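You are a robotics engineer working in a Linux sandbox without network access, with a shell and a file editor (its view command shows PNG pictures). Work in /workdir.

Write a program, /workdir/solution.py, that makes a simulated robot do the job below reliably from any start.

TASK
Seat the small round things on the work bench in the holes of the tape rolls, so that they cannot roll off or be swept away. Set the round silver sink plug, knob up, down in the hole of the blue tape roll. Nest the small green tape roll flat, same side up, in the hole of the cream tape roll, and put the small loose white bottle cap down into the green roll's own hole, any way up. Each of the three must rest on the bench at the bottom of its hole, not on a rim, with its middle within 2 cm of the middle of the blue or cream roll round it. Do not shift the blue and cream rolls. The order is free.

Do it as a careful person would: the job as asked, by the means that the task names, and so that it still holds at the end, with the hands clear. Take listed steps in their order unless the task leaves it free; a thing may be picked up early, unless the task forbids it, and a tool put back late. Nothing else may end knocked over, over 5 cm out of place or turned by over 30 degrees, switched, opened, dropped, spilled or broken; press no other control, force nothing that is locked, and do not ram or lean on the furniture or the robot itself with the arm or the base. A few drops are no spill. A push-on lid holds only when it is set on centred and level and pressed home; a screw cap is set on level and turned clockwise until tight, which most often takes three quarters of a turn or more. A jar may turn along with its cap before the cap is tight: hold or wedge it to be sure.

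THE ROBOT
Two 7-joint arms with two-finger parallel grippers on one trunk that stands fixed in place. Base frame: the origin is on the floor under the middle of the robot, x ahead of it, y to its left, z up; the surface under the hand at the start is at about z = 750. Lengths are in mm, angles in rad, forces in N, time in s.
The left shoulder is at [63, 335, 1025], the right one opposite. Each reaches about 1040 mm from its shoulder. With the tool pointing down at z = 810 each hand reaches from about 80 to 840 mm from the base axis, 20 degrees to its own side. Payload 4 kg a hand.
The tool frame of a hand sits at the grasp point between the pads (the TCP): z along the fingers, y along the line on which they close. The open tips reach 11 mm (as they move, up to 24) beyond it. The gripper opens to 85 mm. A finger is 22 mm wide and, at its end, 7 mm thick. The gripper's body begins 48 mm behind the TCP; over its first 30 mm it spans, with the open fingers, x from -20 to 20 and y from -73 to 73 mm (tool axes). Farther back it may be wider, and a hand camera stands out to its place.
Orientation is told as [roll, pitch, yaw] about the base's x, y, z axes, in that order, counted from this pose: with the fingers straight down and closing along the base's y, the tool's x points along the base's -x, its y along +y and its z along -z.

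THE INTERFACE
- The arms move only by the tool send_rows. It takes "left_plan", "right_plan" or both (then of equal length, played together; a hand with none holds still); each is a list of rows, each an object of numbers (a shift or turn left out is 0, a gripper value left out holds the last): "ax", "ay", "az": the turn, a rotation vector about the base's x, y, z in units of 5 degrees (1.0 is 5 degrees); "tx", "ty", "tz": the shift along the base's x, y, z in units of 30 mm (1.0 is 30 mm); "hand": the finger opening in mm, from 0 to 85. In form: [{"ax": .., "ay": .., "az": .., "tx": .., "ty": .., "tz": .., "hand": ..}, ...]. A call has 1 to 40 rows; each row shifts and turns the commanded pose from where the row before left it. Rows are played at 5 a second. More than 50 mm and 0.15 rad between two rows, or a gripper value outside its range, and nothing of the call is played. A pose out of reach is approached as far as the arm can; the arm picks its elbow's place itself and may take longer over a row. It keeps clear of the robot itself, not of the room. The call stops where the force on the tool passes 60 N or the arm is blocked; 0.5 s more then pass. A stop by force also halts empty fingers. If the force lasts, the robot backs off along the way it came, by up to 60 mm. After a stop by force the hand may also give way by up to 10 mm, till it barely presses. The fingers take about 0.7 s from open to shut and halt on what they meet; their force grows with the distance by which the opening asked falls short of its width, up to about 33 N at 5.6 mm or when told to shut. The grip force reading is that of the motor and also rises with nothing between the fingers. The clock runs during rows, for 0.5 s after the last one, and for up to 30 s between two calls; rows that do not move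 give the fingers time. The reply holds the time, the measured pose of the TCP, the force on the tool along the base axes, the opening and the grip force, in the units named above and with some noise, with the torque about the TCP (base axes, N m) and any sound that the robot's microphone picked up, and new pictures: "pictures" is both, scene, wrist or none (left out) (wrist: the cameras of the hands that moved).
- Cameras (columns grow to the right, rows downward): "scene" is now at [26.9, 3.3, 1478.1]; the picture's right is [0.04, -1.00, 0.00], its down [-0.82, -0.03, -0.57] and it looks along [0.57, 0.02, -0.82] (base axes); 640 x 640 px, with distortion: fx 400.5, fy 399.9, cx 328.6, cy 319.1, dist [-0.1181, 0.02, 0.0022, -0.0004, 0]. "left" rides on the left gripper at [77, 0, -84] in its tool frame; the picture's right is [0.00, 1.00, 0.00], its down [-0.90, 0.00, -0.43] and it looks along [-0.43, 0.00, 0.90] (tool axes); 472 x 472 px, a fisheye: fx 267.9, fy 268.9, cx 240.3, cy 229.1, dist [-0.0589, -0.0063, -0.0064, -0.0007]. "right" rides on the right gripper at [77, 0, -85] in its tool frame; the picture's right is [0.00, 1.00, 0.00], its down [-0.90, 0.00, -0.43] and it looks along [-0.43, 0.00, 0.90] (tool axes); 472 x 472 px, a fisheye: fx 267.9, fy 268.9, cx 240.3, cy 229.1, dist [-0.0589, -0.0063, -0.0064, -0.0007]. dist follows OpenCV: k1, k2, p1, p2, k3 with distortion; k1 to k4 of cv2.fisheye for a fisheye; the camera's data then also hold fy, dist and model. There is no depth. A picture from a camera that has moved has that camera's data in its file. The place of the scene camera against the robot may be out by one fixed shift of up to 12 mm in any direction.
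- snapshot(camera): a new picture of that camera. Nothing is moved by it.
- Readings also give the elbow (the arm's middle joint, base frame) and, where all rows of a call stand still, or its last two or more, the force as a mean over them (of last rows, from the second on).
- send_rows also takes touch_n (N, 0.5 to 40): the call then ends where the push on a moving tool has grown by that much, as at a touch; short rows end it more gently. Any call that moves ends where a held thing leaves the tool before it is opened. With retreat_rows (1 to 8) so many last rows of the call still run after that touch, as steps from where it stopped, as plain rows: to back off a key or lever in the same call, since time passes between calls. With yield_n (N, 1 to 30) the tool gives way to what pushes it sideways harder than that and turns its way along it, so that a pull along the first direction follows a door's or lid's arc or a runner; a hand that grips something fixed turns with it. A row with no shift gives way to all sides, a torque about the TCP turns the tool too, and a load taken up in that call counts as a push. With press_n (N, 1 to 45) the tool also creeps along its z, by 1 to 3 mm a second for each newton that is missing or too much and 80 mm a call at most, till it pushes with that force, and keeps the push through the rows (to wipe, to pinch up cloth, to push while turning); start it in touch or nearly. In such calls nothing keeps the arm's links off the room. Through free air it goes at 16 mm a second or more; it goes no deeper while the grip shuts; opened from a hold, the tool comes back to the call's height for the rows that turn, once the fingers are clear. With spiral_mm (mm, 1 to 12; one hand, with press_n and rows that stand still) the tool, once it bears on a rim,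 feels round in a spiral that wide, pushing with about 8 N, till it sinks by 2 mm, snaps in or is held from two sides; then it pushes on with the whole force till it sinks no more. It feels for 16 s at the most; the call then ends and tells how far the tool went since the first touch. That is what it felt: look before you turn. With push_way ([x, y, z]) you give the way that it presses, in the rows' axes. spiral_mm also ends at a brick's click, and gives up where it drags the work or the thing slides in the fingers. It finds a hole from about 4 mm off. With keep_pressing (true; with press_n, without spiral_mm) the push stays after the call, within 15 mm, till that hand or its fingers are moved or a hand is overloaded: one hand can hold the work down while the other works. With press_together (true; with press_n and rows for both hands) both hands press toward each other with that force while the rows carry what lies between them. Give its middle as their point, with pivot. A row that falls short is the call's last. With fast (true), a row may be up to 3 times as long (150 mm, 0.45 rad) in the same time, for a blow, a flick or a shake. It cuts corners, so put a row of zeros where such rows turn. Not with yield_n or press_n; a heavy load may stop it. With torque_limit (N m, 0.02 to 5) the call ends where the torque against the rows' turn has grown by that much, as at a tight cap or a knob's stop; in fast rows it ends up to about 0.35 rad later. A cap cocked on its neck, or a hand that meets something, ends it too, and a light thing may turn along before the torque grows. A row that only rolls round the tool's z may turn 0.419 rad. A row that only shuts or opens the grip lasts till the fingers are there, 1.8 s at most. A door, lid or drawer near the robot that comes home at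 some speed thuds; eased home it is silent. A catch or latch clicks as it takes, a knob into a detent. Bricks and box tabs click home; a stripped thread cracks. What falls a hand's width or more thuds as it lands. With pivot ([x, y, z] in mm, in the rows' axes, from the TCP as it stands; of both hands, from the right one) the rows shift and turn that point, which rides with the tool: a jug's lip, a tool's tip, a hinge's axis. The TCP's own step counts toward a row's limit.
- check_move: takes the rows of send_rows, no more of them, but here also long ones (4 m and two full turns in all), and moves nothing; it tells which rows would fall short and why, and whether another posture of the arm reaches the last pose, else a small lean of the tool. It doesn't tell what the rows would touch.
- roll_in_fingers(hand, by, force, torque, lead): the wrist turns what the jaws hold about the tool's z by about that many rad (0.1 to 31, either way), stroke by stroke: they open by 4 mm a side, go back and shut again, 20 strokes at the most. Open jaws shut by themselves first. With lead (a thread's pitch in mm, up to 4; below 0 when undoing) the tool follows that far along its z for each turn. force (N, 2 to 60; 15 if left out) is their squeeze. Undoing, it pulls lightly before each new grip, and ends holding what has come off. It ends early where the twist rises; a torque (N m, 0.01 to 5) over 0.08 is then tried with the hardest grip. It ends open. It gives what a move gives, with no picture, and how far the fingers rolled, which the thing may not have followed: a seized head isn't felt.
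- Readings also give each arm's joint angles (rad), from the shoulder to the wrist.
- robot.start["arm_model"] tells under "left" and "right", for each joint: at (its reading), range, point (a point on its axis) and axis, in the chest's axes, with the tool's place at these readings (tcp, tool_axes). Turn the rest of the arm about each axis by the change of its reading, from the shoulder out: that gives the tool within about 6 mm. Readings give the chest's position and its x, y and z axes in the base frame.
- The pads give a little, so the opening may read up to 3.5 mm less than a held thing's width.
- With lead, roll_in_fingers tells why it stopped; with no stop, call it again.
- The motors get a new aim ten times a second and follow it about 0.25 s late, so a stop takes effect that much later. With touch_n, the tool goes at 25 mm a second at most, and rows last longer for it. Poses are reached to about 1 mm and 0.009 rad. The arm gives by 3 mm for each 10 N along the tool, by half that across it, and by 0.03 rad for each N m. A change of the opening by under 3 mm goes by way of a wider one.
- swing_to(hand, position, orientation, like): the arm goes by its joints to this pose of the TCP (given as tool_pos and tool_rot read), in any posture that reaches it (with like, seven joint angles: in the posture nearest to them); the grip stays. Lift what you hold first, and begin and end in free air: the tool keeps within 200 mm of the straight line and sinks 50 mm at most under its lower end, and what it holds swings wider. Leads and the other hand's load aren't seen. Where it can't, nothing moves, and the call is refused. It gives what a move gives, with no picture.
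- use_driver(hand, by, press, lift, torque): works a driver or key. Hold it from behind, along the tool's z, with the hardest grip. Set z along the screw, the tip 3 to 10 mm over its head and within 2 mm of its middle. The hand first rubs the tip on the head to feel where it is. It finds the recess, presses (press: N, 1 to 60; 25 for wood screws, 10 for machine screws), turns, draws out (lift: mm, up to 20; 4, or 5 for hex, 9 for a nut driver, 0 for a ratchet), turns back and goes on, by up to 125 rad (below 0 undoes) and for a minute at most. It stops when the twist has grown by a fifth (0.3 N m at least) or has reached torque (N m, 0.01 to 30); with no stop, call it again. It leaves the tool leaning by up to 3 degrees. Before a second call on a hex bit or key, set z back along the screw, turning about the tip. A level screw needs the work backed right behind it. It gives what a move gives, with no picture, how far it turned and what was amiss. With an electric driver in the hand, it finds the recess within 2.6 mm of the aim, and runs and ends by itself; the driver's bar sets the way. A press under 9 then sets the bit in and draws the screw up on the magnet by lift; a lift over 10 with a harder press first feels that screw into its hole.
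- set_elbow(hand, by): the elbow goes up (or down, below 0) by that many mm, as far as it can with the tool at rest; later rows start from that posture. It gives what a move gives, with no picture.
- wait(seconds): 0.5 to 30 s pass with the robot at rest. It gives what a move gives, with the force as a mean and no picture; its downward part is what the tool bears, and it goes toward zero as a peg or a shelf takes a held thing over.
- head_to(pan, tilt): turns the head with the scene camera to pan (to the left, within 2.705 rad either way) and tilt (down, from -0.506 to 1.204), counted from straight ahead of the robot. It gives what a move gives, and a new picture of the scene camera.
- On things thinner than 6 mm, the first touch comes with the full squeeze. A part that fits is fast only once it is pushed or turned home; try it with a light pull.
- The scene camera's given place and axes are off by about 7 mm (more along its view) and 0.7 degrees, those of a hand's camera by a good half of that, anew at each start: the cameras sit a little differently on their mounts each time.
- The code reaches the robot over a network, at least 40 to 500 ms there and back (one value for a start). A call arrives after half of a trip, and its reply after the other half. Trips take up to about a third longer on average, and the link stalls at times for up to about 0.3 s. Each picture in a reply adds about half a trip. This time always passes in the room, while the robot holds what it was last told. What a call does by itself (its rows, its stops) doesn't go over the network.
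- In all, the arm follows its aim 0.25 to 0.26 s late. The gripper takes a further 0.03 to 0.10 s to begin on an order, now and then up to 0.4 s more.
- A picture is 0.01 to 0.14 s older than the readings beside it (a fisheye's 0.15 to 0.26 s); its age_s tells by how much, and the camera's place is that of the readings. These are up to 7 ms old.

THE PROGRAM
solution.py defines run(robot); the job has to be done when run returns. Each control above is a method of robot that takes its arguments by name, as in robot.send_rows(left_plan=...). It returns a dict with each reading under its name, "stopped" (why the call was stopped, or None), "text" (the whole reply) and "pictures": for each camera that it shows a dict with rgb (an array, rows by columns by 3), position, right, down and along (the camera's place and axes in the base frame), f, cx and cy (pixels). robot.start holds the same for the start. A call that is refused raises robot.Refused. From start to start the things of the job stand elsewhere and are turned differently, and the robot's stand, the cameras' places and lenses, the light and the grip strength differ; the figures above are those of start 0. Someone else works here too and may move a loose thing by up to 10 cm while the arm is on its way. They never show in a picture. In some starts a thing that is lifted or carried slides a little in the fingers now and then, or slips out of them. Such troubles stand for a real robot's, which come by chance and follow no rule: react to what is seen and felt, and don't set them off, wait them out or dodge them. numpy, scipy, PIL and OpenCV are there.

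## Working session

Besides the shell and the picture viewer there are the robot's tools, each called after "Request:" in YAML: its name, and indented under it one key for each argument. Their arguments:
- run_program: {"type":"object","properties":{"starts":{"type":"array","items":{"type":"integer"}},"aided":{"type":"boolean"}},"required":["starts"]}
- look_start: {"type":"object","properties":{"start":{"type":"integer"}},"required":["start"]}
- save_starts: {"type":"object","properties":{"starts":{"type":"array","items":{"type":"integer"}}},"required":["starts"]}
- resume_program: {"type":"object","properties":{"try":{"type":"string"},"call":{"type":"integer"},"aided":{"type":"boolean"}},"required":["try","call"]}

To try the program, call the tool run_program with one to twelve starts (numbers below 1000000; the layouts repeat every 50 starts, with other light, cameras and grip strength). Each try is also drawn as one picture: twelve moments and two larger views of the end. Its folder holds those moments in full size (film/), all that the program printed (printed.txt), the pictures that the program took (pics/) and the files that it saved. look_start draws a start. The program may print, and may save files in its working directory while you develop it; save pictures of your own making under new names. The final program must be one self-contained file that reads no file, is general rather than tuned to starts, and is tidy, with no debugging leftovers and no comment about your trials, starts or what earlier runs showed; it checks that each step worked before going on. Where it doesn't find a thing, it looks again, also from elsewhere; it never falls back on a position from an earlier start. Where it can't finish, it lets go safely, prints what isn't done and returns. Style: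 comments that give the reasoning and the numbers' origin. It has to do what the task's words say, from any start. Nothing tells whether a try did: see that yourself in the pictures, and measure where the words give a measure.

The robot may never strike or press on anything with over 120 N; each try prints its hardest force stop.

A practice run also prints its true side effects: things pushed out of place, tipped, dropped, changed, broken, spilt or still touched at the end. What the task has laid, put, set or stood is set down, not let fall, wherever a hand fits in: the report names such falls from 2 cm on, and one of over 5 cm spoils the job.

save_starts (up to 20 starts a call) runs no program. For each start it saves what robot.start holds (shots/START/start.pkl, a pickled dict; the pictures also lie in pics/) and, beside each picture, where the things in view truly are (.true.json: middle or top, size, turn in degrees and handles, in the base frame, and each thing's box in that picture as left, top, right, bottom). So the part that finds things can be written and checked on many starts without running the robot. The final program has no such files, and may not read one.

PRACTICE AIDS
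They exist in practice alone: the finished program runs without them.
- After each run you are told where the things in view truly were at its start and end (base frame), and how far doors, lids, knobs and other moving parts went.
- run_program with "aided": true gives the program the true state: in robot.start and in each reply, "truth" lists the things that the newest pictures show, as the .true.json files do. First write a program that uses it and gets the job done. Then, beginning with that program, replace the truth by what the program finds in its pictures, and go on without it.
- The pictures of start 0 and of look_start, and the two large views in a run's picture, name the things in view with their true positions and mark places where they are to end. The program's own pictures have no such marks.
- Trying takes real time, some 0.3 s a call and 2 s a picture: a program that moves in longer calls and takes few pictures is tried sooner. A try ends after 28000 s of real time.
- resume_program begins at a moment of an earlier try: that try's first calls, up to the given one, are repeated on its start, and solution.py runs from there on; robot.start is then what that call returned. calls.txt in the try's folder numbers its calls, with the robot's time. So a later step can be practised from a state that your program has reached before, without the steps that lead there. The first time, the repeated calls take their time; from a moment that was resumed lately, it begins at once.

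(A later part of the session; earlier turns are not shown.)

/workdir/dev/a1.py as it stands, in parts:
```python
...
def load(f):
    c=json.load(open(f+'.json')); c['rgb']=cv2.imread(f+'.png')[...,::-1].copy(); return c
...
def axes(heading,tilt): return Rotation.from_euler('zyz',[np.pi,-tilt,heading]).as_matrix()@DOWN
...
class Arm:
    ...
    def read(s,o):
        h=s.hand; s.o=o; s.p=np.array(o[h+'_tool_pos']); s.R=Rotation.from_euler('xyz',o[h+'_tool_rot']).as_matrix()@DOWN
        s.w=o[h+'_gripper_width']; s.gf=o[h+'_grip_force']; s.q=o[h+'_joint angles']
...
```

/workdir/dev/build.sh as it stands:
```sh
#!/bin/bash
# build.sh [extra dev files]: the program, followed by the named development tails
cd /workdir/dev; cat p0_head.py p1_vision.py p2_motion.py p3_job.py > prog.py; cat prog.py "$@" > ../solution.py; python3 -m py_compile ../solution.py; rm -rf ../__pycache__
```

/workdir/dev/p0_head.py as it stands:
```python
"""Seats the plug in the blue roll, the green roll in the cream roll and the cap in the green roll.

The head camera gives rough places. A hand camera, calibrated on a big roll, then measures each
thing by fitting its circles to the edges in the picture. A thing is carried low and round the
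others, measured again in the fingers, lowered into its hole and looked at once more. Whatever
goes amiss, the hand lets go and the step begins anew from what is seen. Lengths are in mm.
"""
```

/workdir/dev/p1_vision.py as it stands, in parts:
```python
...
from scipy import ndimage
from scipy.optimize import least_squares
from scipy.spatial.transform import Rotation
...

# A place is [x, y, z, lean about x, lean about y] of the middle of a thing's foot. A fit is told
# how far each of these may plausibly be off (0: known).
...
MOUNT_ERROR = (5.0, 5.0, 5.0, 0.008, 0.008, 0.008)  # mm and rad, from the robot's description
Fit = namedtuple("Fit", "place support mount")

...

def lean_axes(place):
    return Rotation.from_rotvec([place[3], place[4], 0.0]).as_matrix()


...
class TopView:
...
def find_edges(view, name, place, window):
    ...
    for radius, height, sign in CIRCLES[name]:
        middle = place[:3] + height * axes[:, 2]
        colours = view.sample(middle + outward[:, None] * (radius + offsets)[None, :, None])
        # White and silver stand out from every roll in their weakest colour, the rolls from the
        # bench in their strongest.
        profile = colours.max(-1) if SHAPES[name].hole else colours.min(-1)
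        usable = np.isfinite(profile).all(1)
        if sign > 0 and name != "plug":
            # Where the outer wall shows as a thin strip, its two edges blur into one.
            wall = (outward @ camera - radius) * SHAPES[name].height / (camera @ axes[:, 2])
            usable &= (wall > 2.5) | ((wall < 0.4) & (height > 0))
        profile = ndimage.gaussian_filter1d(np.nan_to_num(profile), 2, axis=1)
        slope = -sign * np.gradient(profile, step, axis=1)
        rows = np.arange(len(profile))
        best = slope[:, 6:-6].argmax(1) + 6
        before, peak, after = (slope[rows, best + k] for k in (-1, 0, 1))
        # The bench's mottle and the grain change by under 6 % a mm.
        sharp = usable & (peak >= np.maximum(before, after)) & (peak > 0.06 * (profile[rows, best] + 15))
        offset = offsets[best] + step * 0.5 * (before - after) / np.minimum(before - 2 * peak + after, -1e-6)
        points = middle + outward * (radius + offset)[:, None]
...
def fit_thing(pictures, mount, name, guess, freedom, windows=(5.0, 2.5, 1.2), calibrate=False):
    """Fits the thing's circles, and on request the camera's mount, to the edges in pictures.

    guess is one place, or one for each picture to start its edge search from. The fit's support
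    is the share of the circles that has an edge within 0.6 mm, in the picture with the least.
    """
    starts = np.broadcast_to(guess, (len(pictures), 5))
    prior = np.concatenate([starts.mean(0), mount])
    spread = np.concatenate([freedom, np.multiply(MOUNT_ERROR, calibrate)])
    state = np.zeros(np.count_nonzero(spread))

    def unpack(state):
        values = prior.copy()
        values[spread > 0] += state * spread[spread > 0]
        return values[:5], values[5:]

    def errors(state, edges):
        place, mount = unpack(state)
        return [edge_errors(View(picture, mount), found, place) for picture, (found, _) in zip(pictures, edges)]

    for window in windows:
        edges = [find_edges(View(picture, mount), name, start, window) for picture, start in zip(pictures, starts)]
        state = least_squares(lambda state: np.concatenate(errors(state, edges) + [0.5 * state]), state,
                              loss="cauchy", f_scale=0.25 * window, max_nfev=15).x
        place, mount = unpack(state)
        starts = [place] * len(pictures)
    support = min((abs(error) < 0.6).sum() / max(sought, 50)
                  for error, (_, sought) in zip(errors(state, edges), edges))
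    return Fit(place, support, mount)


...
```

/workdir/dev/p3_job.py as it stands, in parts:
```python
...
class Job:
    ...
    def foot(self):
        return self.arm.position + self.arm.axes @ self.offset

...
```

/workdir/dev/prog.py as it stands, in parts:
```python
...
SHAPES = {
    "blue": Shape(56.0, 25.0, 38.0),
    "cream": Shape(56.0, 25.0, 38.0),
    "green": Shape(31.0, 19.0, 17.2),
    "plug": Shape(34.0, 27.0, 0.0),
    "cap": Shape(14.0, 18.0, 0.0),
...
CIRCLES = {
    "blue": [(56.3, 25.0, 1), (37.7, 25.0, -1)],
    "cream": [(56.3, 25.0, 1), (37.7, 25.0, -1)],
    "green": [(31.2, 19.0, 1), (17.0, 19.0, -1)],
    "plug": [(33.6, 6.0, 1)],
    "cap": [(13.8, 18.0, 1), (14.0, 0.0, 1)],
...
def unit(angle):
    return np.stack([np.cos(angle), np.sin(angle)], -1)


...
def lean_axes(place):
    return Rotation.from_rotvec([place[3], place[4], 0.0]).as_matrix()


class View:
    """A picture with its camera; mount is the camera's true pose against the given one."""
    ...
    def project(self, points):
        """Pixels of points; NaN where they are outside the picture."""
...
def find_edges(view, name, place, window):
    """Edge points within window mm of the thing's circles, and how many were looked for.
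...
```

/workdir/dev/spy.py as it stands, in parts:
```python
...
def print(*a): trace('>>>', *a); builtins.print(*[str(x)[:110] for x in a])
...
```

Request:
run_program:
  starts: [1,0]
  aided: true

```text
start 1: the program ran to its end; ended at 509 s after 213 calls; force stops 0; side effects: sink drain plug on the floor; masking tape on the floor; masking tape was pushed out of place; masking tape was pushed out of place; picture: runs/007_start1/film.png
truly, at the start (base frame, mm): plug middle [824.0, 317.0, 763.0], turned 129.0 degrees; work bench top [1027.0, 67.0, 750.0], turned -135.0 degrees; insulating tape middle [747.0, 118.0, 759.0], turned 155.0 degrees; yellow oil bottle cap middle [750.0, 14.0, 759.0], turned -135.0 degrees; masking tape middle [431.0, -67.0, 762.0], turned -135.0 degrees; masking tape middle [575.0, -29.0, 762.0], turned -135.0 degrees; grey buffing cloth middle [717.0, -368.0, 759.0]; yellow glue pack middle [805.0, -441.0, 881.0], turned -133.0 degrees; yellow polishing cloth middle [836.0, -223.0, 754.0]; orange applicator sponge middle [863.0, -144.0, 762.0]
truly, at the end (base frame, mm): plug middle [-266.0, -159.0, 13.0], turned 41.0 degrees; work bench top [1027.0, 67.0, 750.0], turned -135.0 degrees; insulating tape middle [426.0, 42.0, 759.0], turned 129.0 degrees; yellow oil bottle cap middle [434.0, -150.0, 759.0], turned -130.0 degrees; matt black helmet middle [349.0, -670.0, 764.0], turned -45.0 degrees; white glaze bottle cap middle [816.0, -523.0, 883.0], turned -135.0 degrees; yellow glue pack middle [805.0, -441.0, 881.0], turned -133.0 degrees; yellow oil bottle middle [789.0, -496.0, 821.0], turned -135.0 degrees; grey buffing cloth middle [717.0, -368.0, 759.0]; matt black helmet visor middle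 [278.0, -740.0, 734.0], turned to -0.0 degrees (shut 0.0, open 75.0); brown compound tub lid middle [839.0, -467.0, 860.0], turned -135.0 degrees
truly, parts that move: matt black helmet visor turns from 0 (shut) to 75 (open) degrees: -0 at the start, -0 to -0 on the way, -0 at the end; black and yellow helmet visor turns from 0 (shut) to 75 (open) degrees: -0 at the start, -0 to -0 on the way, -0 at the end; grey helmet visor turns from 0 (shut) to 75 (open) degrees: -0 at the start, -0 to -0 on the way, -0 at the end; white helmet visor turns from 0 (shut) to 75 (open) degrees: -0 at the start, -0 to -0 on the way, -0 at the end
green roll: it is no longer where it was seen; looking again
cap: the roll is no longer where it was seen; looking again
cap: the roll is no longer where it was seen; looking again
cap: the roll is no longer where it was seen; looking again
cap: it has slid in the fingers; looking again
cap: it has slid in the fingers; looking again
cap: the roll is no longer where it was seen; looking again
cap: it has slid in the fingers; looking again
cap: it has slid in the fingers; looking again
cap: it has slid in the fingers; looking again
cap: it has slid in the fingers; looking again
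cap: it has slid in the fingers; looking again
cap: the roll is no longer where it was seen; looking again
cap: it has slid in the fingers; looking again
cap: it has slid in the fingers; looking again
Not done: the plug into the blue roll, because the blue roll is not to be seen.
Not done: the cap into the green roll, because it has slid in the fingers.

start 0: the program ran to its end; ended at 416 s after 214 calls; force stops 0; side effects: none; picture: runs/007_start0/film.png
truly, at the start (base frame, mm): plug middle [894.0, 302.0, 763.0], turned 92.0 degrees; work bench top [1063.0, 32.0, 750.0], turned -135.0 degrees; insulating tape middle [983.0, 99.0, 759.0], turned 41.0 degrees; yellow oil bottle cap middle [785.0, -21.0, 759.0], turned -135.0 degrees; masking tape middle [567.0, -124.0, 762.0], turned -135.0 degrees; masking tape middle [640.0, 108.0, 762.0], turned -135.0 degrees
truly, at the end (base frame, mm): plug middle [567.0, -124.0, 763.0], turned 66.0 degrees; work bench top [1063.0, 32.0, 750.0], turned -135.0 degrees; insulating tape middle [645.0, 109.0, 759.0], turned 37.0 degrees; yellow oil bottle cap middle [709.0, 43.0, 759.0], turned -131.0 degrees; matt black helmet middle [384.0, -705.0, 764.0], turned -45.0 degrees; yellow glue pack middle [840.0, -476.0, 881.0], turned -133.0 degrees; white glaze bottle cap middle [851.0, -558.0, 883.0], turned -135.0 degrees
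truly, parts that move: grey helmet visor turns from 0 (shut) to 75 (open) degrees: -0 at the start, -0 to -0 on the way, -0 at the end; white helmet visor turns from 0 (shut) to 75 (open) degrees: -0 at the start, -0 to -0 on the way, -0 at the end; black and yellow helmet visor turns from 0 (shut) to 75 (open) degrees: -0 at the start, -0 to -0 on the way, -0 at the end
plug: stopped in row 9 (left hand): the held thing left the tool; the commanded pose is now the measured one; 
cap: it has slid in the fingers; looking again
cap: it has slid in the fingers; looking again
cap: it has slid in the fingers; looking again
cap: it has slid in the fingers; looking again
cap: it has slid in the fingers; looking again
cap: it has slid in the fingers; looking again
cap: it has slid in the fingers; looking again
cap: it has slid in the fingers; looking again
cap: it has slid in the fingers; looking again
cap: it has slid in the fingers; looking again
cap: it has slid in the fingers; looking again
cap: it has slid in the fingers; looking again
cap: it has slid in the fingers; looking again
cap: it has slid in the fingers; looking again
Not done: the cap into the green roll, because it has slid in the fingers.
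```

```bash
cd /workdir; sed -e 's/ q \[[^]]*\]//' runs/007_start1/trace.txt | cut -c1-170 | sed -n 1,150p
```

```text
  1    7.9 l head_view  n36 [ 175.8  750.5 1081. ] w 85.2 0.1  
  2   14.2 r head_view  n28 [ 450.8 -522.1 1079.9] w 85.1 0.0  
  3 head_to {'pan': 0.272, 'tilt': 0.9}
    survey {'blue': (array([442., -64.]), array([11.,  3.])), 'cream': (array([586., -26.]), array([11.,  3.])), 'green': (array([758., 122.]), array([11. ,  4. ,  0.5]))
    plan ('plug', 'blue') left 0 25 True
  4   23.3 l calibrate  n27 [411.3 -30.1 926.1] w 85.2 0.0  
  5   26.6 l calibrate  n12 [448.  -25.7 825.2] w 85.2 0.0  
  6   29.8 l calibrate  n11 [402.5 -35.2 806.2] w 85.2 0.0  
  7   32.9 l calibrate  n11 [389.4 -79.9 826. ] w 85.2 0.1  
      fit blue sup 0.97 moved [-1.6  0.8  0. ] lean [0. 0.] err [-0.6 -0.2] 
    mount [ 0.8  0.3 -0.5] [-1.6 -1.   1.3]
  8   36.1 l look       n11 [401.7 -33.9 825.4] w 85.2 0.1  
    look blue 60.0 blue [-0.6 -0. ]
  9   40.5 l look       n15 [789.7 319.  927.3] w 85.2 0.0  
    look plug 160.0 plug [0.2 0.1 0.5] green [-1.2 -0.8  0.5]
 10   43.4 l look       n6  [782.5 319.2 824.6] w 85.2 0.1  
    look plug 60.0 plug [ 0.2 -0.   0.5] green [-1.2 -0.8  0.5]
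    plan ('plug', 'blue') left 0 25 True
 11   45.9 l pick       n4  [823.  319.  824.1] w 45.2 0.1  
      fit plug sup 0.89 moved [-0.  0.  0.] lean [0. 0.] err [0.2 0.  0.5] 0
 12   48.4 l pick       n8  [820.7 318.1 790.7] w 45.2 0.2  
 13   49.3 l pick       n1  [820.1 316.7 787.4] w 45.2 0.0  
 14   50.3 l pick       n1  [819.1 316.5 788.5] w 45.2 0.1  
 15   52.2 l pick       n1  [819.1 316.6 788.5] w 21.0 23.7  
    route [824.2 317. ] [470.  40.] [430.4 -67. ]
 16   57.4 l carry      n22 [481.8  53.5 803.1] w 21.0 24.3  
          truth plug ((486.0, 51.0, 778.0), 0)
      fit plug sup 0.74 moved [ 0.3  0.2 -0.4] lean [0.4 0.4] err [ 0.4 -0.2 -0.3] 0
 17   60.6 l carry      n11 [426.3 -63.5 829.1] w 21.0 23.7  
          truth plug ((430.0, -67.0, 804.0), 0)
      fit blue sup 0.62 moved [0.1 0.1 0. ] lean [0. 0.] err [-0.5  0.1] 
      fit plug sup 0.67 moved [-0.3 -0.2  0. ] lean [-0.6  2.1] err [ 0.3 -0.3 -0.3] 0
 18   61.9 l seat       n2  [427.7 -63.1 821.6] w 21.0 23.4  
 19   62.9 l seat       n1  [426.4 -62.4 819.2] w 21.0 23.7  
 20   63.9 l seat       n1  [426.6 -63.6 820.3] w 21.0 24.3  
 21   66.6 l seat       n9  [427.1 -63.8 788.4] w 21.0 23.9 stopped in row 9 (left hand): the force on the tool changed by as much as w 
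 22   67.7 l seat       n1  [427.1 -63.8 788.4] w 32.4 0.1  
 23   69.3 l clear_hand n4  [427.8 -62.5 837.1] w 32.4 0.1  
 24   70.8 l look       n4  [401.3 -34.6 824.5] w 85.0 0.1  
          truth plug ((431.0, -68.0, 763.0), 0)
    look blue 60.0 plug [-0.4  0.2  0.5] blue [-1. -0.]
    plan ('green', 'cream') left 0 25 True
 25   74.2 l look       n8  [550.6  -0.5 925.1] w 85.0 0.1  
    look cream 160.0 cream [-0.5  0. ] green [-1.2 -0.8  0.5] cap [-1.4 -0.4  0. ]
 26   77.2 l look       n6  [539.7  -3.  822.4] w 85.0 0.1  
    look cream 60.0 cream [-0.3  0.1] green [-1.2 -0.8  0.5] cap [-1.4 -0.4  0. ]
 27   80.5 l look       n8  [704.6 128.4 826.9] w 85.0 0.0  
    look green 60.0 green [0.2 0.3 0.5] cap [-1.4 -0.4  0. ]
    plan ('green', 'cream') left 0 25 True
 28   83.0 l pick       n4  [744.7 116.7 818.2] w 85.0 0.0  
          truth green ((664.0, 106.0, 759.0), 0)
      fit green sup 0.02 moved [-5.3 -2.4  0. ] lean [0. 0.] err [78.   9.9  0.5] 0
>>> green roll: it is no longer where it was seen; looking again
    plan ('green', 'cream') left 0 25 True
 29   85.6 l look       n9  [538.   -4.  827.8] w 85.0 0.0  
    look cream 60.0 cream [-0.4  0.2] green [-0.2 -0.5  0.5] cap [-1.4 -0.4  0. ]
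 30   88.7 l look       n7  [623.4 120.6 824.3] w 85.0 0.0  
    look green 60.0 green [-0.1  1.   0.5] cap [-1.4 -0.4  0. ]
    plan ('green', 'cream') left 0 25 True
 31   91.1 l pick       n4  [662.8 107.2 815.9] w 85.0 0.1  
      fit green sup 1.0 moved [-0.1 -0.3  0. ] lean [0. 0.] err [-0.2  0.7  0.5] 0
 32   93.6 l pick       n8  [662.6 107.5 782.2] w 85.0 0.1  
 33   94.6 l pick       n1  [662.5 107.4 781.9] w 85.0 0.1  
 34   96.7 l pick       n1  [661.7 107.5 782. ] w 60.4 23.2  
    route [663.8 106.7] [619.2  38.9] [574.6 -28.8]
 35   98.6 l carry      n6  [636.   69.4 797.8] w 60.4 23.2  
          truth green ((638.0, 68.0, 775.0), 0)
      fit green sup 0.84 moved [-0.3  0.6  0.5] lean [ 0.5 -0.3] err [-0.4  1.   0.8] 0
 36  101.7 l carry      n10 [572.5 -27.9 821.9] w 60.4 23.0  
          truth green ((574.0, -29.0, 800.0), 0)
      fit cream sup 0.62 moved [-0.1  0.1  0. ] lean [0. 0.] err [-0.5  0.3] 
      fit green sup 0.69 moved [-1.6  1.1  0.3] lean [4.9 4.6] err [-0.6  0.9  0.2] 0
 37  103.0 l seat       n2  [574.9 -29.3 812.3] w 60.4 23.3  
 38  104.6 l seat       n4  [575.1 -28.7 797.9] w 60.4 22.9  
 39  105.8 l seat       n1  [575.2 -28.8 798.4] w 73.5 0.2  
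 40  107.1 l clear_hand n3  [574.5 -29.4 828.6] w 73.5 0.1  
 41  108.7 l look       n4  [539.4  -4.2 824.6] w 85.1 0.0  
          truth green ((582.0, -27.0, 759.0), 0)
    look cream 60.0 cream [-0.2  0.2] green [-0.4 -0.4  0.5] cap [-1.4 -0.4  0. ]
    plan ('cap', 'green') left 0 25 True
 42  111.3 l look       n4  [546.   -2.7 825. ] w 85.1 0.1  
    look green 60.0 cream [-0.2  0.2] green [-0.4 -0.4  0.5] cap [-1.4 -0.4  0. ]
 43  114.5 l look       n7  [707.1  33.2 825.4] w 85.1 0.1  
    look cap 60.0 cap [-0.8  0.3  0. ]
    plan ('cap', 'green') left 0 25 True
 44  116.9 l pick       n4  [743.   16.  820.5] w 55.4 0.1  
      fit cap sup 1.0 moved [0.2 0.5 0. ] lean [0. 0.] err [-0.5  0.8  0. ] 0
 45  119.3 l pick       n8  [745.8  16.7 785.9] w 55.4 0.0  
 46  121.2 l pick       n1  [745.8  16.8 786.1] w 27.4 23.4  
    route [749.5  14.8] [665.6  -6.3] [581.6 -27.4]
 47  123.6 l carry      n8  [666.7  -2.6 800.7] w 27.4 23.7  
          truth cap ((671.0, -5.0, 774.0), 0)
      fit cap sup 0.61 moved [ 4.9 -2.8 17. ] lean [0.1 1.3] err [ 4.5 -2.4 16.6] 0
 48  126.8 l carry      n9  [575.1 -21.8 810.4] w 27.4 23.6  
          truth plug ((412.0, -73.0, 763.0), 0)
          truth green ((521.0, -43.0, 759.0), 0)
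          truth cap ((579.0, -24.0, 783.0), 0)
      fit green sup 0.14 moved [-5.6  1.4  0. ] lean [0. 0.] err [55.1 17.   0.5] 0
 49  129.3 l take_back  n8  [740.8  21.  813.6] w 27.4 23.5  
>>> cap: the roll is no longer where it was seen; looking again
 50  132.0 l clear_hand n12 [741.2  19.2 786.2] w 27.4 23.0 stopped in row 10 (left hand): the force on the tool changed by as much as  
 51  133.2 l clear_hand n1  [741.1  19.  786. ] w 39.5 0.0  
 52  134.7 l clear_hand n4  [740.6  19.7 834.3] w 39.5 0.0  
    plan ('cap', 'green') left 0 25 True
 53  137.1 l look       n8  [543.6  -1.1 823.5] w 85.1 0.0  
          truth cap ((745.0, 15.0, 759.0), 0)
    look green 60.0 cream [-0.4  0.3] green [-0.2 -0.3  0.5] cap [-2.  -0.4  0. ]
 54  139.8 l look       n5  [486.9 -14.9 823.8] w 85.1 0.0  
    look green 60.0 cream [-0.4  0.3] green [-0.  -0.5  0.5]
 55  143.2 l look       n8  [703.2  32.5 824.1] w 85.1 0.0  
    look cap 60.0 cap [-0.5  0.6  0. ]
    plan ('cap', 'green') left 0 25 True
 56  145.7 l pick       n4  [740.6  16.6 819.9] w 55.2 0.0  
      fit cap sup 1.0 moved [-0.   0.3  0. ] lean [0. 0.] err [-0.5  0.9  0. ] 0
 57  148.2 l pick       n8  [741.9  17.9 784.2] w 55.2 0.1  
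 58  149.2 l pick       n1  [739.9  17.6 785. ] w 55.2 0.0  
 59  150.1 l pick       n1  [740.3  17.2 785.3] w 55.2 0.0  
 60  152.0 l pick       n1  [740.4  17.5 785.4] w 27.8 23.2  
    route [744.5  15.9] [550. -40.] [521.  -43.5]
 61  154.8 l carry      n10 [603.4 -20.7 799.6] w 27.8 23.2  
          truth cap ((607.0, -23.0, 773.0), 0)
      fit cap sup 0.65 moved [ 4.8 -3.2 16.4] lean [-0.   0.7] err [ 4.9 -3.3 16.6] 0
 62  157.5 l carry      n9  [514.  -37.5 808.6] w 27.8 23.3  
          truth plug ((353.0, -88.0, 763.0), 0)
          truth green ((460.0, -56.0, 759.0), 0)
          truth cap ((518.0, -41.0, 782.0), 0)
      fit green sup 0.09 moved [-2.7  2.1  0. ] lean [0. 0.] err [58.2 14.6  0.5] 0
 63  161.4 l take_back  n11 [734.5  20.1 814.3] w 27.8 23.6  
>>> cap: the roll is no longer where it was seen; looking again
 64  164.1 l clear_hand n12 [735.7  19.  785.5] w 27.8 22.8 stopped in row 10 (left hand): the force on the tool changed by as much as  
 65  166.0 l clear_hand n1  [735.7  20.  784.6] w 39.9 0.1  
 66  167.6 l clear_hand n4  [735.3  20.  834.4] w 39.9 0.1  
    plan ('cap', 'green') left 0 25 True
 67  170.2 l look       n9  [486.5 -12.9 823.9] w 85.2 0.1  
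          truth cap ((740.0, 17.0, 759.0), 0)
    look green 60.0 cream [ 0.1 -0.3] green [-0.6 -0.2  0.5]
 68  172.9 l look       n5  [427.1 -25.5 823.9] w 85.2 0.0  
    look green 60.0 cream [ 0.1 -0.3] green [-0.3 -0.5  0.5]
 69  176.9 l look       n10 [704.5  35.8 823.4] w 85.2 0.1  
    look cap 60.0 cap [-0.2  0.3  0. ]
    plan ('cap', 'green') left 0 25 True
 70  179.3 l pick       n4  [735.8  20.9 818.7] w 55.3 0.1  
      fit cap sup 1.0 moved [0.3 0.4 0. ] lean [0. 0.] err [0.1 0.8 0. ] 0
 71  181.8 l pick       n8  [735.   20.2 783.6] w 55.3 0.1  
 72  182.8 l pick       n1  [737.4  19.9 785.9] w 55.3 0.0  
 73  183.7 l pick       n1  [736.2  18.4 785.9] w 55.3 0.1  
 74  185.6 l pick       n1  [736.1  18.5 784.7] w 27.7 23.2  
    route [740.1  17.8] [530. -40.] [459.7 -56.5]
 75  188.8 l carry      n12 [542.4 -31.7 798. ] w 27.7 23.2  
          truth cap ((546.0, -34.0, 773.0), 0)
```

```bash
cd /workdir; cat > dev/show.py <<'EOF'
import sys,pickle; sys.path.insert(0,'/workdir/dev')
from prog import *
def entry(run,n):
    L=pickle.load(open(f'/workdir/runs/{run}/log.pkl','rb'))
    return next(e for e in L if e['n']==n)
def pic(e):
    h,p=next(iter(e['pictures'].items())); m=e['mounts'].get(h)
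    return p,(np.zeros(6) if m is None else m)
def tplace(e,name):
    c=np.array(e['true'][name][0],float); c[2]-=SHAPES[name].height/2; return np.r_[c,0,0]
def crop(p,m,place,name,half=60,zoom=4,draw=True,window=None):
    v=View(p,m); ax=lean_axes(place); c=v.project(place[:3]+ax[:,2]*SHAPES[name].height/2)
    M=np.array([[zoom,0,zoom*(half-c[0])],[0,zoom,zoom*(half-c[1])]],float)
    im=cv2.warpAffine(p['rgb'],M,(2*half*zoom,2*half*zoom),flags=cv2.INTER_CUBIC)[...,::-1].copy()
    f=lambda P:(v.project(P)@M[:,:2].T+M[:,2])
    if draw:
        for r,h,s in CIRCLES[name]:
            P=place[:3]+h*ax[:,2]+r*np.insert(unit(np.arange(24)*np.pi/12),2,0,axis=-1)@ax.T
            for q in f(P):
                if np.isfinite(q).all(): cv2.circle(im,tuple(q.astype(int)),1,(0,0,255),-1)
    if window:
        for (r,h,rays),col in zip(find_edges(v,name,place,window)[0],((0,255,0),(255,255,0))):
            for q in f(rays@v.axes.T+v.position): cv2.circle(im,tuple(q.astype(int)),1,col,-1)
    return im
def save(ims,cols,out='/workdir/dev/a.png'):
    ims=list(ims)
    while len(ims)%cols: ims.append(ims[0]*0)
    cv2.imwrite(out,np.vstack([np.hstack(ims[i:i+cols]) for i in range(0,len(ims),cols)]))
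EOF
python3 - <<'EOF'
import sys; sys.path.insert(0,'/workdir/dev')
from show import *
ims=[]
for run,n,name,z in (('007_start1',47,'cap',4),('007_start1',61,'cap',4),('007_start1',48,'cap',4),('007_start1',16,'plug',2),('007_start1',17,'plug',2),('007_start1',36,'green',2)):
    e=entry(run,n); p,m=pic(e); ims.append(crop(p,m,tplace(e,name),name,240//z,z,window=5))
save(ims,3)
EOF
```

```text
(no output)
```

View /workdir/dev/a.png

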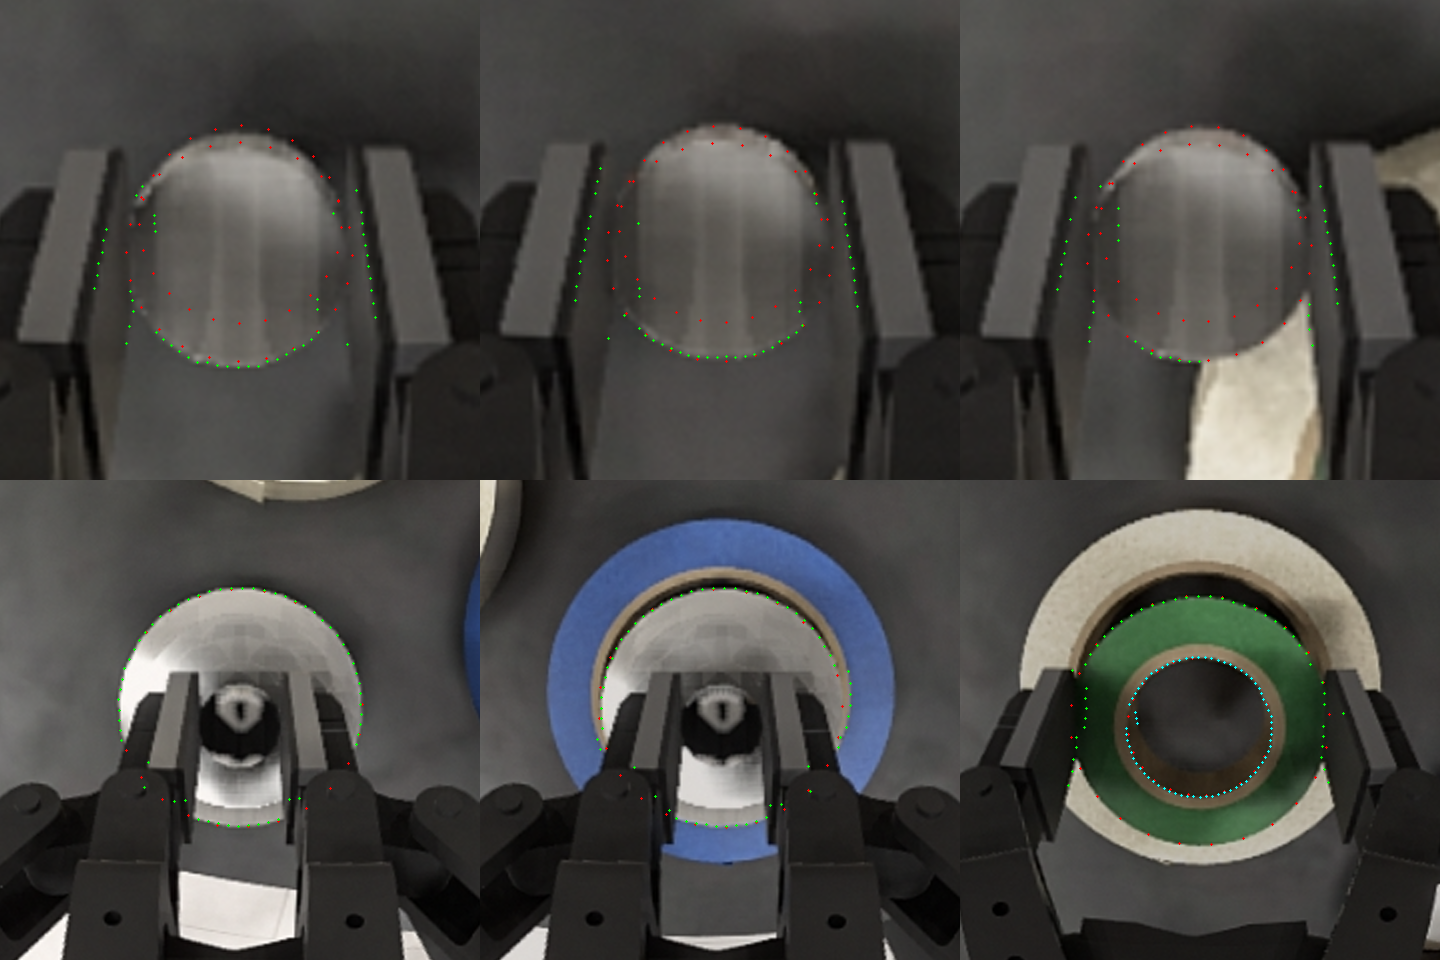

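```bash
cd /workdir; python3 - <<'EOF'
p='/workdir/dev/p1_vision.py'; s=open(p).read()
a=s.index('# A place is'); b=s.index('Fit = namedtuple')
s=s[:a]+'''# A place is [x, y, z, lean about x, lean about y] of the middle of a thing's foot. A fit may move
# it along the rows of a freedom, by no more than a row's length either way.
ON_BENCH = np.diag([15.0, 15.0, 0.0, 0.0, 0.0])[:2]
LOOSE = np.diag([20.0, 20.0, 15.0, 0.7, 0.7])
MOUNT_FREEDOM = np.diag([15.0] * 3 + [0.025] * 3)  # three times the error that the task states
'''+s[b:]
s=s.replace('''def lean_axes(place):''','''def between_pads(heading):
    """The freedom of a held thing: it can slide along the pads and turn about the line between them."""
    ahead, across = unit(heading), unit(heading + np.pi / 2)
    return np.array([[*8.0 * ahead, 0, 0, 0], [*across, 0, 0, 0], [0, 0, 9.0, 0, 0], [0, 0, 0, *0.35 * across]])


def lean_axes(place):''')
s=s.replace('''            # Where the outer wall shows as a thin strip, its two edges blur into one.
            wall = (outward @ camera - radius) * SHAPES[name].height / (camera @ axes[:, 2])
            usable &= (wall > 2.5) | ((wall < 0.4) & (height > 0))
''','''            # Where the outer wall shows as a thin strip, its top edge blurs into its foot.
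            wall = (outward @ camera - radius) * SHAPES[name].height / (camera @ axes[:, 2])
            usable &= (wall > 2.5) | (wall < 0.4) if height > 0 else wall > 0.4
''')
a=s.index('    starts = np.broadcast_to'); b=s.index('    def errors(state')
s=s[:a]+'''    starts = np.broadcast_to(guess, (len(pictures), 5))
    prior = np.concatenate([starts.mean(0), mount])
    moves = block_diag(freedom, MOUNT_FREEDOM[: 6 * calibrate])
    state = np.zeros(len(moves))

    def unpack(state):
        return np.split(prior + state @ moves, [5])

'''+s[b:]
s=s.replace('''[0.5 * state]), state,
                              loss''','''[1.5 * state]), state,
                              bounds=(-1.0, 1.0), loss''')
s=s.replace("from scipy.optimize","from scipy.linalg import block_diag\nfrom scipy.optimize")
open(p,'w').write(s)
EOF
dev/build.sh spy.py; cat > dev/t_held.py <<'EOF'
import sys,glob; sys.path.insert(0,'/workdir/dev')
from show import *
np.set_printoptions(precision=1,suppress=True,linewidth=200)
for f in sorted(glob.glob(f'/workdir/runs/{sys.argv[1]}/log.pkl')):
    for e in pickle.load(open(f,'rb')):
        if e['tag']!='carry': continue
        p,m=pic(e)
        for name in ('plug','green','cap'):
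            pl=tplace(e,name)
            if not 757<pl[2]<810: continue
            heading=np.arctan2(p['right'][0],-p['right'][1]); out=[]
            for dx,dz in ((0,0),(3,3),(-3,0)):
                g=pl+[*(dx*unit(heading)),dz,0,0]
                F=fit_thing([p],m,name,g,between_pads(heading)); d=F.place-pl; mid=d[:3]+lean_axes(F.place)[:,2]*SHAPES[name].height/2-[0,0,SHAPES[name].height/2]
                out.append(f"x{mid[:2]@unit(heading):5.1f} z{d[2]:5.1f} l{np.degrees(d[3:]@unit(heading+np.pi/2)):5.1f} s{F.support:.2f}")
            print(f.split('/')[-2][4:],e['n'],name,int(pl[2]-750),e['true'][name][1],' | '.join(out))
EOF
python3 dev/t_held.py '007*'
```

```text
start0 27 plug 15 0 x  0.1 z -0.4 l  0.2 s0.75 | x  0.1 z -0.4 l  0.2 s0.75 | x  5.0 z -1.0 l 20.1 s0.74
start0 28 plug 39 0 x  1.0 z -0.7 l  1.6 s0.65 | x  1.0 z -0.7 l  1.6 s0.65 | x  1.0 z -0.7 l  1.7 s0.65
start0 39 green 11 1 x  0.6 z -0.1 l  1.7 s0.86 | x  0.6 z -0.1 l  1.7 s0.85 | x  0.6 z -0.1 l  1.8 s0.85
start0 49 green 14 0 x  0.5 z  1.0 l -0.4 s0.85 | x  0.6 z  1.1 l -0.7 s0.84 | x  0.5 z  1.0 l -0.4 s0.85
start0 50 green 39 0 x -0.7 z  0.5 l  6.2 s0.72 | x -0.7 z  0.5 l  6.2 s0.71 | x -0.8 z  0.5 l  6.5 s0.70
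start0 65 cap 16 0 x -0.7 z -3.2 l -2.0 s0.75 | x -0.7 z -3.3 l -2.1 s0.76 | x -0.5 z -2.8 l -1.4 s0.72
start0 66 cap 44 0 x -0.3 z  6.5 l -8.3 s0.48 | x -0.2 z  6.6 l -7.8 s0.50 | x  0.3 z  9.0 l -4.4 s0.54
start0 77 cap 14 0 x  1.1 z  4.1 l  7.7 s0.62 | x  1.5 z  4.7 l  6.7 s0.62 | x  0.0 z  2.8 l 12.5 s0.64
start0 88 cap 14 0 x -0.3 z -0.5 l  0.8 s0.68 | x -0.8 z -2.3 l -1.4 s0.74 | x -0.6 z  2.3 l 12.4 s0.60
start0 99 cap 15 0 x -0.2 z -4.0 l -3.7 s0.79 | x -0.3 z -4.2 l -4.0 s0.81 | x  1.0 z  3.9 l 12.6 s0.64
start0 110 cap 15 0 x -0.3 z -3.0 l -1.7 s0.75 | x -0.4 z -3.5 l -2.3 s0.75 | x  0.2 z  2.3 l 12.6 s0.61
start0 120 cap 15 0 x -1.1 z -4.0 l -3.4 s0.78 | x -1.0 z -3.4 l -2.5 s0.74 | x -0.3 z  2.7 l 12.3 s0.62
start0 121 cap 41 1 x -0.7 z  2.2 l -8.5 s0.55 | x -0.6 z  2.5 l -8.2 s0.55 | x  0.8 z  7.4 l -1.4 s0.59
start0 132 cap 15 0 x -0.6 z -1.4 l  0.4 s0.67 | x  1.1 z  4.2 l  6.0 s0.62 | x -0.3 z  2.6 l 12.3 s0.64
start0 142 cap 14 0 x -0.2 z -2.6 l -1.5 s0.72 | x -0.6 z -4.0 l -3.7 s0.76 | x -0.1 z  1.8 l 12.6 s0.61
start0 152 cap 15 0 x -0.7 z -3.4 l -3.1 s0.79 | x -0.5 z -2.6 l -1.9 s0.78 | x  0.4 z  3.9 l 12.6 s0.65
start0 153 cap 35 0 x -0.2 z  7.5 l -7.7 s0.51 | x -0.2 z  7.4 l -7.7 s0.50 | x -0.2 z  7.3 l -7.6 s0.52
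start0 165 cap 16 0 x -0.0 z -3.0 l -3.0 s0.78 | x -0.0 z -3.1 l -3.1 s0.75 | x  0.0 z -3.0 l -3.0 s0.78
start0 166 cap 46 0 x -0.8 z -0.6 l -8.3 s0.59 | x  0.5 z  3.8 l -1.2 s0.67 | x  0.7 z  4.6 l  0.0 s0.53
start0 178 cap 15 0 x -1.1 z -2.2 l -2.6 s0.78 | x -1.1 z -2.4 l -3.0 s0.78 | x  0.1 z  4.9 l 13.0 s0.64
start0 188 cap 14 0 x -0.2 z -2.9 l -2.4 s0.75 | x  0.2 z -1.4 l -0.4 s0.72 | x  0.3 z -1.0 l -0.0 s0.74
start0 197 cap 15 0 x -0.6 z -3.7 l -3.9 s0.84 | x -0.3 z -2.5 l -2.0 s0.76 | x  0.6 z  4.5 l 13.2 s0.64
start0 208 cap 15 0 x -0.4 z -3.4 l -3.6 s0.81 | x  1.8 z  4.7 l  5.9 s0.60 | x  0.9 z  5.4 l 13.6 s0.60
start1 16 plug 14 0 x  0.5 z -0.4 l  0.8 s0.74 | x  0.5 z -0.4 l  0.8 s0.74 | x  0.5 z -0.4 l  0.8 s0.74
start1 17 plug 40 0 x  0.7 z -0.7 l  2.1 s0.67 | x -1.1 z  0.8 l-17.1 s0.50 | x  4.9 z -1.0 l 18.2 s0.71
start1 35 green 15 0 x -0.7 z  0.8 l -0.3 s0.84 | x -0.7 z  0.9 l -0.4 s0.83 | x -0.8 z  0.8 l -0.1 s0.83
start1 36 green 40 0 x -1.1 z  0.2 l  6.8 s0.69 | x -1.1 z  0.3 l  7.0 s0.69 | x -1.1 z  0.3 l  7.4 s0.69
start1 47 cap 15 0 x  1.8 z  9.0 l  5.4 s0.43 | x -0.2 z  4.3 l  9.9 s0.67 | x -0.0 z  2.8 l  3.6 s0.50
start1 48 cap 24 0 x  2.1 z  9.0 l  5.6 s0.38 | x  2.9 z  9.7 l -0.1 s0.57 | x  2.2 z  9.0 l  4.8 s0.33
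start1 61 cap 14 0 x  3.6 z  9.0 l -3.3 s0.37 | x  4.9 z 12.0 l -8.9 s0.45 | x  3.6 z  9.0 l -3.3 s0.37
start1 62 cap 23 0 x  1.9 z  9.0 l  1.6 s0.32 | x  3.6 z 12.0 l -7.2 s0.39 | x  2.0 z  9.0 l  1.1 s0.30
start1 75 cap 14 0 x  1.8 z  6.3 l  1.3 s0.39 | x  4.5 z 12.0 l-10.0 s0.43 | x  2.0 z  6.6 l  0.6 s0.39
start1 76 cap 21 0 x  3.2 z  9.0 l  0.8 s0.42 | x  3.5 z  9.9 l  1.1 s0.42 | x  3.2 z  9.0 l  0.6 s0.42
start1 89 cap 15 0 x  2.8 z  9.0 l -3.0 s0.41 | x  1.5 z  6.1 l  1.4 s0.61 | x  2.8 z  9.0 l -3.0 s0.41
start1 100 cap 16 0 x -2.0 z -7.2 l-10.4 s0.55 | x  4.5 z 11.6 l -6.0 s0.56 | x  3.3 z  9.0 l -1.1 s0.42
start1 111 cap 15 0 x  3.6 z  9.0 l -2.2 s0.42 | x  4.9 z 12.0 l -8.1 s0.47 | x  3.6 z  9.0 l -2.2 s0.42
start1 112 cap 23 0 x  3.2 z  7.6 l  0.7 s0.24 | x  1.4 z  4.9 l  5.0 s0.50 | x  3.2 z  7.8 l  0.6 s0.22
start1 123 cap 13 0 x  3.0 z  9.0 l -1.1 s0.38 | x  3.0 z  8.8 l -2.0 s0.60 | x  3.0 z  9.0 l -1.2 s0.38
start1 133 cap 14 0 x  2.7 z  9.0 l -1.6 s0.40 | x  4.1 z 12.0 l -7.8 s0.44 | x  2.7 z  9.0 l -1.7 s0.41
start1 144 cap 14 0 x  3.7 z  9.0 l -3.1 s0.46 | x  4.6 z 10.8 l -7.0 s0.46 | x  3.7 z  9.0 l -3.0 s0.44
start1 153 cap 14 0 x  3.2 z  9.0 l -0.9 s0.38 | x  2.5 z  7.2 l  0.4 s0.57 | x  3.1 z  9.0 l  0.0 s0.38
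start1 163 cap 14 0 x  3.1 z  9.0 l -1.7 s0.40 | x  4.5 z 12.0 l -7.9 s0.44 | x  3.1 z  9.0 l -1.5 s0.39
start1 174 cap 14 0 x  3.4 z  9.0 l  1.5 s0.39 | x  5.0 z 12.0 l -7.6 s0.44 | x  3.6 z  9.0 l -0.7 s0.41
start1 175 cap 23 0 x  3.0 z  9.0 l -1.6 s0.44 | x  3.6 z 10.3 l -5.3 s0.60 | x  3.0 z  9.0 l -2.0 s0.44
start1 187 cap 16 0 x  2.9 z  9.0 l -2.9 s0.41 | x  0.3 z  4.0 l  7.7 s0.58 | x  2.9 z  9.0 l -3.1 s0.40
start1 196 cap 16 0 x  2.6 z  9.0 l  1.9 s0.38 | x  3.4 z 10.4 l -3.4 s0.64 | x  2.7 z  9.0 l  1.3 s0.38
```

```bash
cd /workdir; python3 - <<'EOF'
p='/workdir/dev/t_held.py'; s=open(p).read()
s=s.replace("between_pads(heading))","between_pads(heading)[:2 if name=='cap' else 3])")
open(p,'w').write(s)
EOF
python3 dev/t_held.py '007*' | sed -e 's/ l *-*0.0//g' | awk 'NR<=45 && (NR<15 || NR>23 || NR%3==0)'
```

```text
start0 27 plug 15 0 x  0.0 z -0.3 s0.75 | x  0.0 z -0.3 s0.75 | x  0.0 z -0.3 s0.75
start0 28 plug 39 0 x  0.7 z -0.2 s0.65 | x  0.7 z -0.2 s0.65 | x  0.7 z -0.3 s0.65
start0 39 green 11 1 x  0.7 z -0.4 s0.85 | x  0.7 z -0.4 s0.85 | x  0.7 z -0.4 s0.85
start0 49 green 14 0 x  0.4 z  0.8 s0.85 | x  0.4 z  0.9 s0.85 | x  0.4 z  0.8 s0.85
start0 50 green 39 0 x  0.2 z  1.2 s0.69 | x  0.2 z  1.3 s0.68 | x  0.2 z  1.2 s0.69
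start0 65 cap 16 0 x  0.1 z  0.0 s0.72 | x  0.8 z  3.0 s0.46 | x  0.1 z  0.0 s0.72
start0 66 cap 44 0 x  0.1 z  0.0 s0.61 | x  0.5 z  3.0 s0.47 | x -2.7 z  0.0 s0.51
start0 77 cap 14 0 x  0.1 z  0.0 s0.74 | x  0.9 z  3.0 s0.49 | x  0.1 z  0.0 s0.72
start0 88 cap 14 0 x -0.2 z  0.0 s0.76 | x  0.3 z  3.0 s0.50 | x -0.2 z  0.0 s0.76
start0 99 cap 15 0 x  0.7 z  0.0 s0.68 | x  1.4 z  3.0 s0.53 | x  0.7 z  0.0 s0.68
start0 110 cap 15 0 x  0.4 z  0.0 s0.75 | x  1.0 z  3.0 s0.46 | x  0.4 z  0.0 s0.76
start0 120 cap 15 0 x -0.2 z  0.0 s0.69 | x  0.6 z  3.0 s0.54 | x -0.2 z  0.0 s0.69
start0 121 cap 41 1 x  0.2 z  0.0 s0.57 | x  0.4 z  3.0 s0.44 | x  0.2 z  0.0 s0.57
start0 132 cap 15 0 x -0.4 z  0.0 s0.72 | x  0.2 z  3.0 s0.50 | x -0.4 z  0.0 s0.72
start0 142 cap 14 0 x  0.4 z  0.0 s0.72 | x  1.0 z  3.0 s0.50 | x  0.4 z  0.0 s0.72
start0 165 cap 16 0 x  0.7 z  0.0 s0.72 | x  1.2 z  3.0 s0.51 | x  0.7 z  0.0 s0.72
start0 188 cap 14 0 x  0.5 z  0.0 s0.75 | x  1.1 z  3.0 s0.53 | x  0.5 z  0.0 s0.75
start1 16 plug 14 0 x  0.3 z -0.2 s0.74 | x  0.3 z -0.2 s0.74 | x  0.3 z -0.2 s0.74
start1 17 plug 40 0 x  0.3 z -0.1 s0.67 | x  0.3 z -0.3 s0.64 | x  0.3 z -0.1 s0.67
start1 35 green 15 0 x -0.8 z  0.8 s0.83 | x -0.8 z  0.8 s0.83 | x -0.8 z  0.8 s0.83
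start1 36 green 40 0 x -0.1 z  1.0 s0.68 | x -0.1 z  1.0 s0.68 | x -0.1 z  1.0 s0.68
start1 47 cap 15 0 x -0.8 z  0.0 s0.71 | x  0.1 z  3.0 s0.49 | x -0.8 z  0.0 s0.71
start1 48 cap 24 0 x -0.2 z  0.0 s0.56 | x  0.2 z  3.0 s0.46 | x -0.2 z  0.0 s0.53
start1 61 cap 14 0 x  0.2 z  0.0 s0.69 | x  0.6 z  3.0 s0.49 | x  0.2 z  0.0 s0.69
start1 62 cap 23 0 x -0.8 z  0.0 s0.46 | x -0.4 z  3.0 s0.44 | x -0.8 z  0.0 s0.44
start1 75 cap 14 0 x -0.5 z  0.0 s0.64 | x -0.0 z  3.0 s0.46 | x -0.5 z  0.0 s0.64
start1 76 cap 21 0 x  0.2 z  0.0 s0.58 | x  0.7 z  3.0 s0.51 | x  0.2 z  0.0 s0.60
start1 89 cap 15 0 x -0.5 z  0.0 s0.61 | x -0.2 z  3.0 s0.44 | x -0.5 z  0.0 s0.62
start1 100 cap 16 0 x -0.0 z  0.0 s0.65 | x  0.5 z  3.0 s0.47 | x -0.0 z  0.0 s0.65
start1 111 cap 15 0 x  0.3 z  0.0 s0.63 | x  0.7 z  3.0 s0.51 | x  0.3 z  0.0 s0.63
start1 112 cap 23 0 x  0.1 z  0.0 s0.53 | x  0.6 z  3.0 s0.51 | x  0.1 z  0.0 s0.53
start1 123 cap 13 0 x -0.2 z  0.0 s0.57 | x  0.5 z  3.0 s0.46 | x -0.2 z  0.0 s0.57
start1 133 cap 14 0 x -0.6 z  0.0 s0.60 | x  0.3 z  3.0 s0.53 | x -0.6 z  0.0 s0.61
start1 144 cap 14 0 x  0.4 z  0.0 s0.62 | x  0.8 z  3.0 s0.42 | x  0.4 z  0.0 s0.61
start1 153 cap 14 0 x  0.0 z  0.0 s0.60 | x  0.5 z  3.0 s0.54 | x  0.0 z  0.0 s0.60
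start1 163 cap 14 0 x -0.1 z  0.0 s0.61 | x  0.4 z  3.0 s0.49 | x -0.1 z  0.0 s0.61
start1 174 cap 14 0 x  0.4 z  0.0 s0.64 | x  0.8 z  3.0 s0.42 | x  0.4 z  0.0 s0.63
start1 175 cap 23 0 x -0.4 z  0.0 s0.57 | x  0.2 z  3.0 s0.39 | x -0.4 z  0.0 s0.56
start1 187 cap 16 0 x -0.4 z  0.0 s0.58 | x -0.2 z  3.0 s0.38 | x -0.4 z  0.0 s0.58
```

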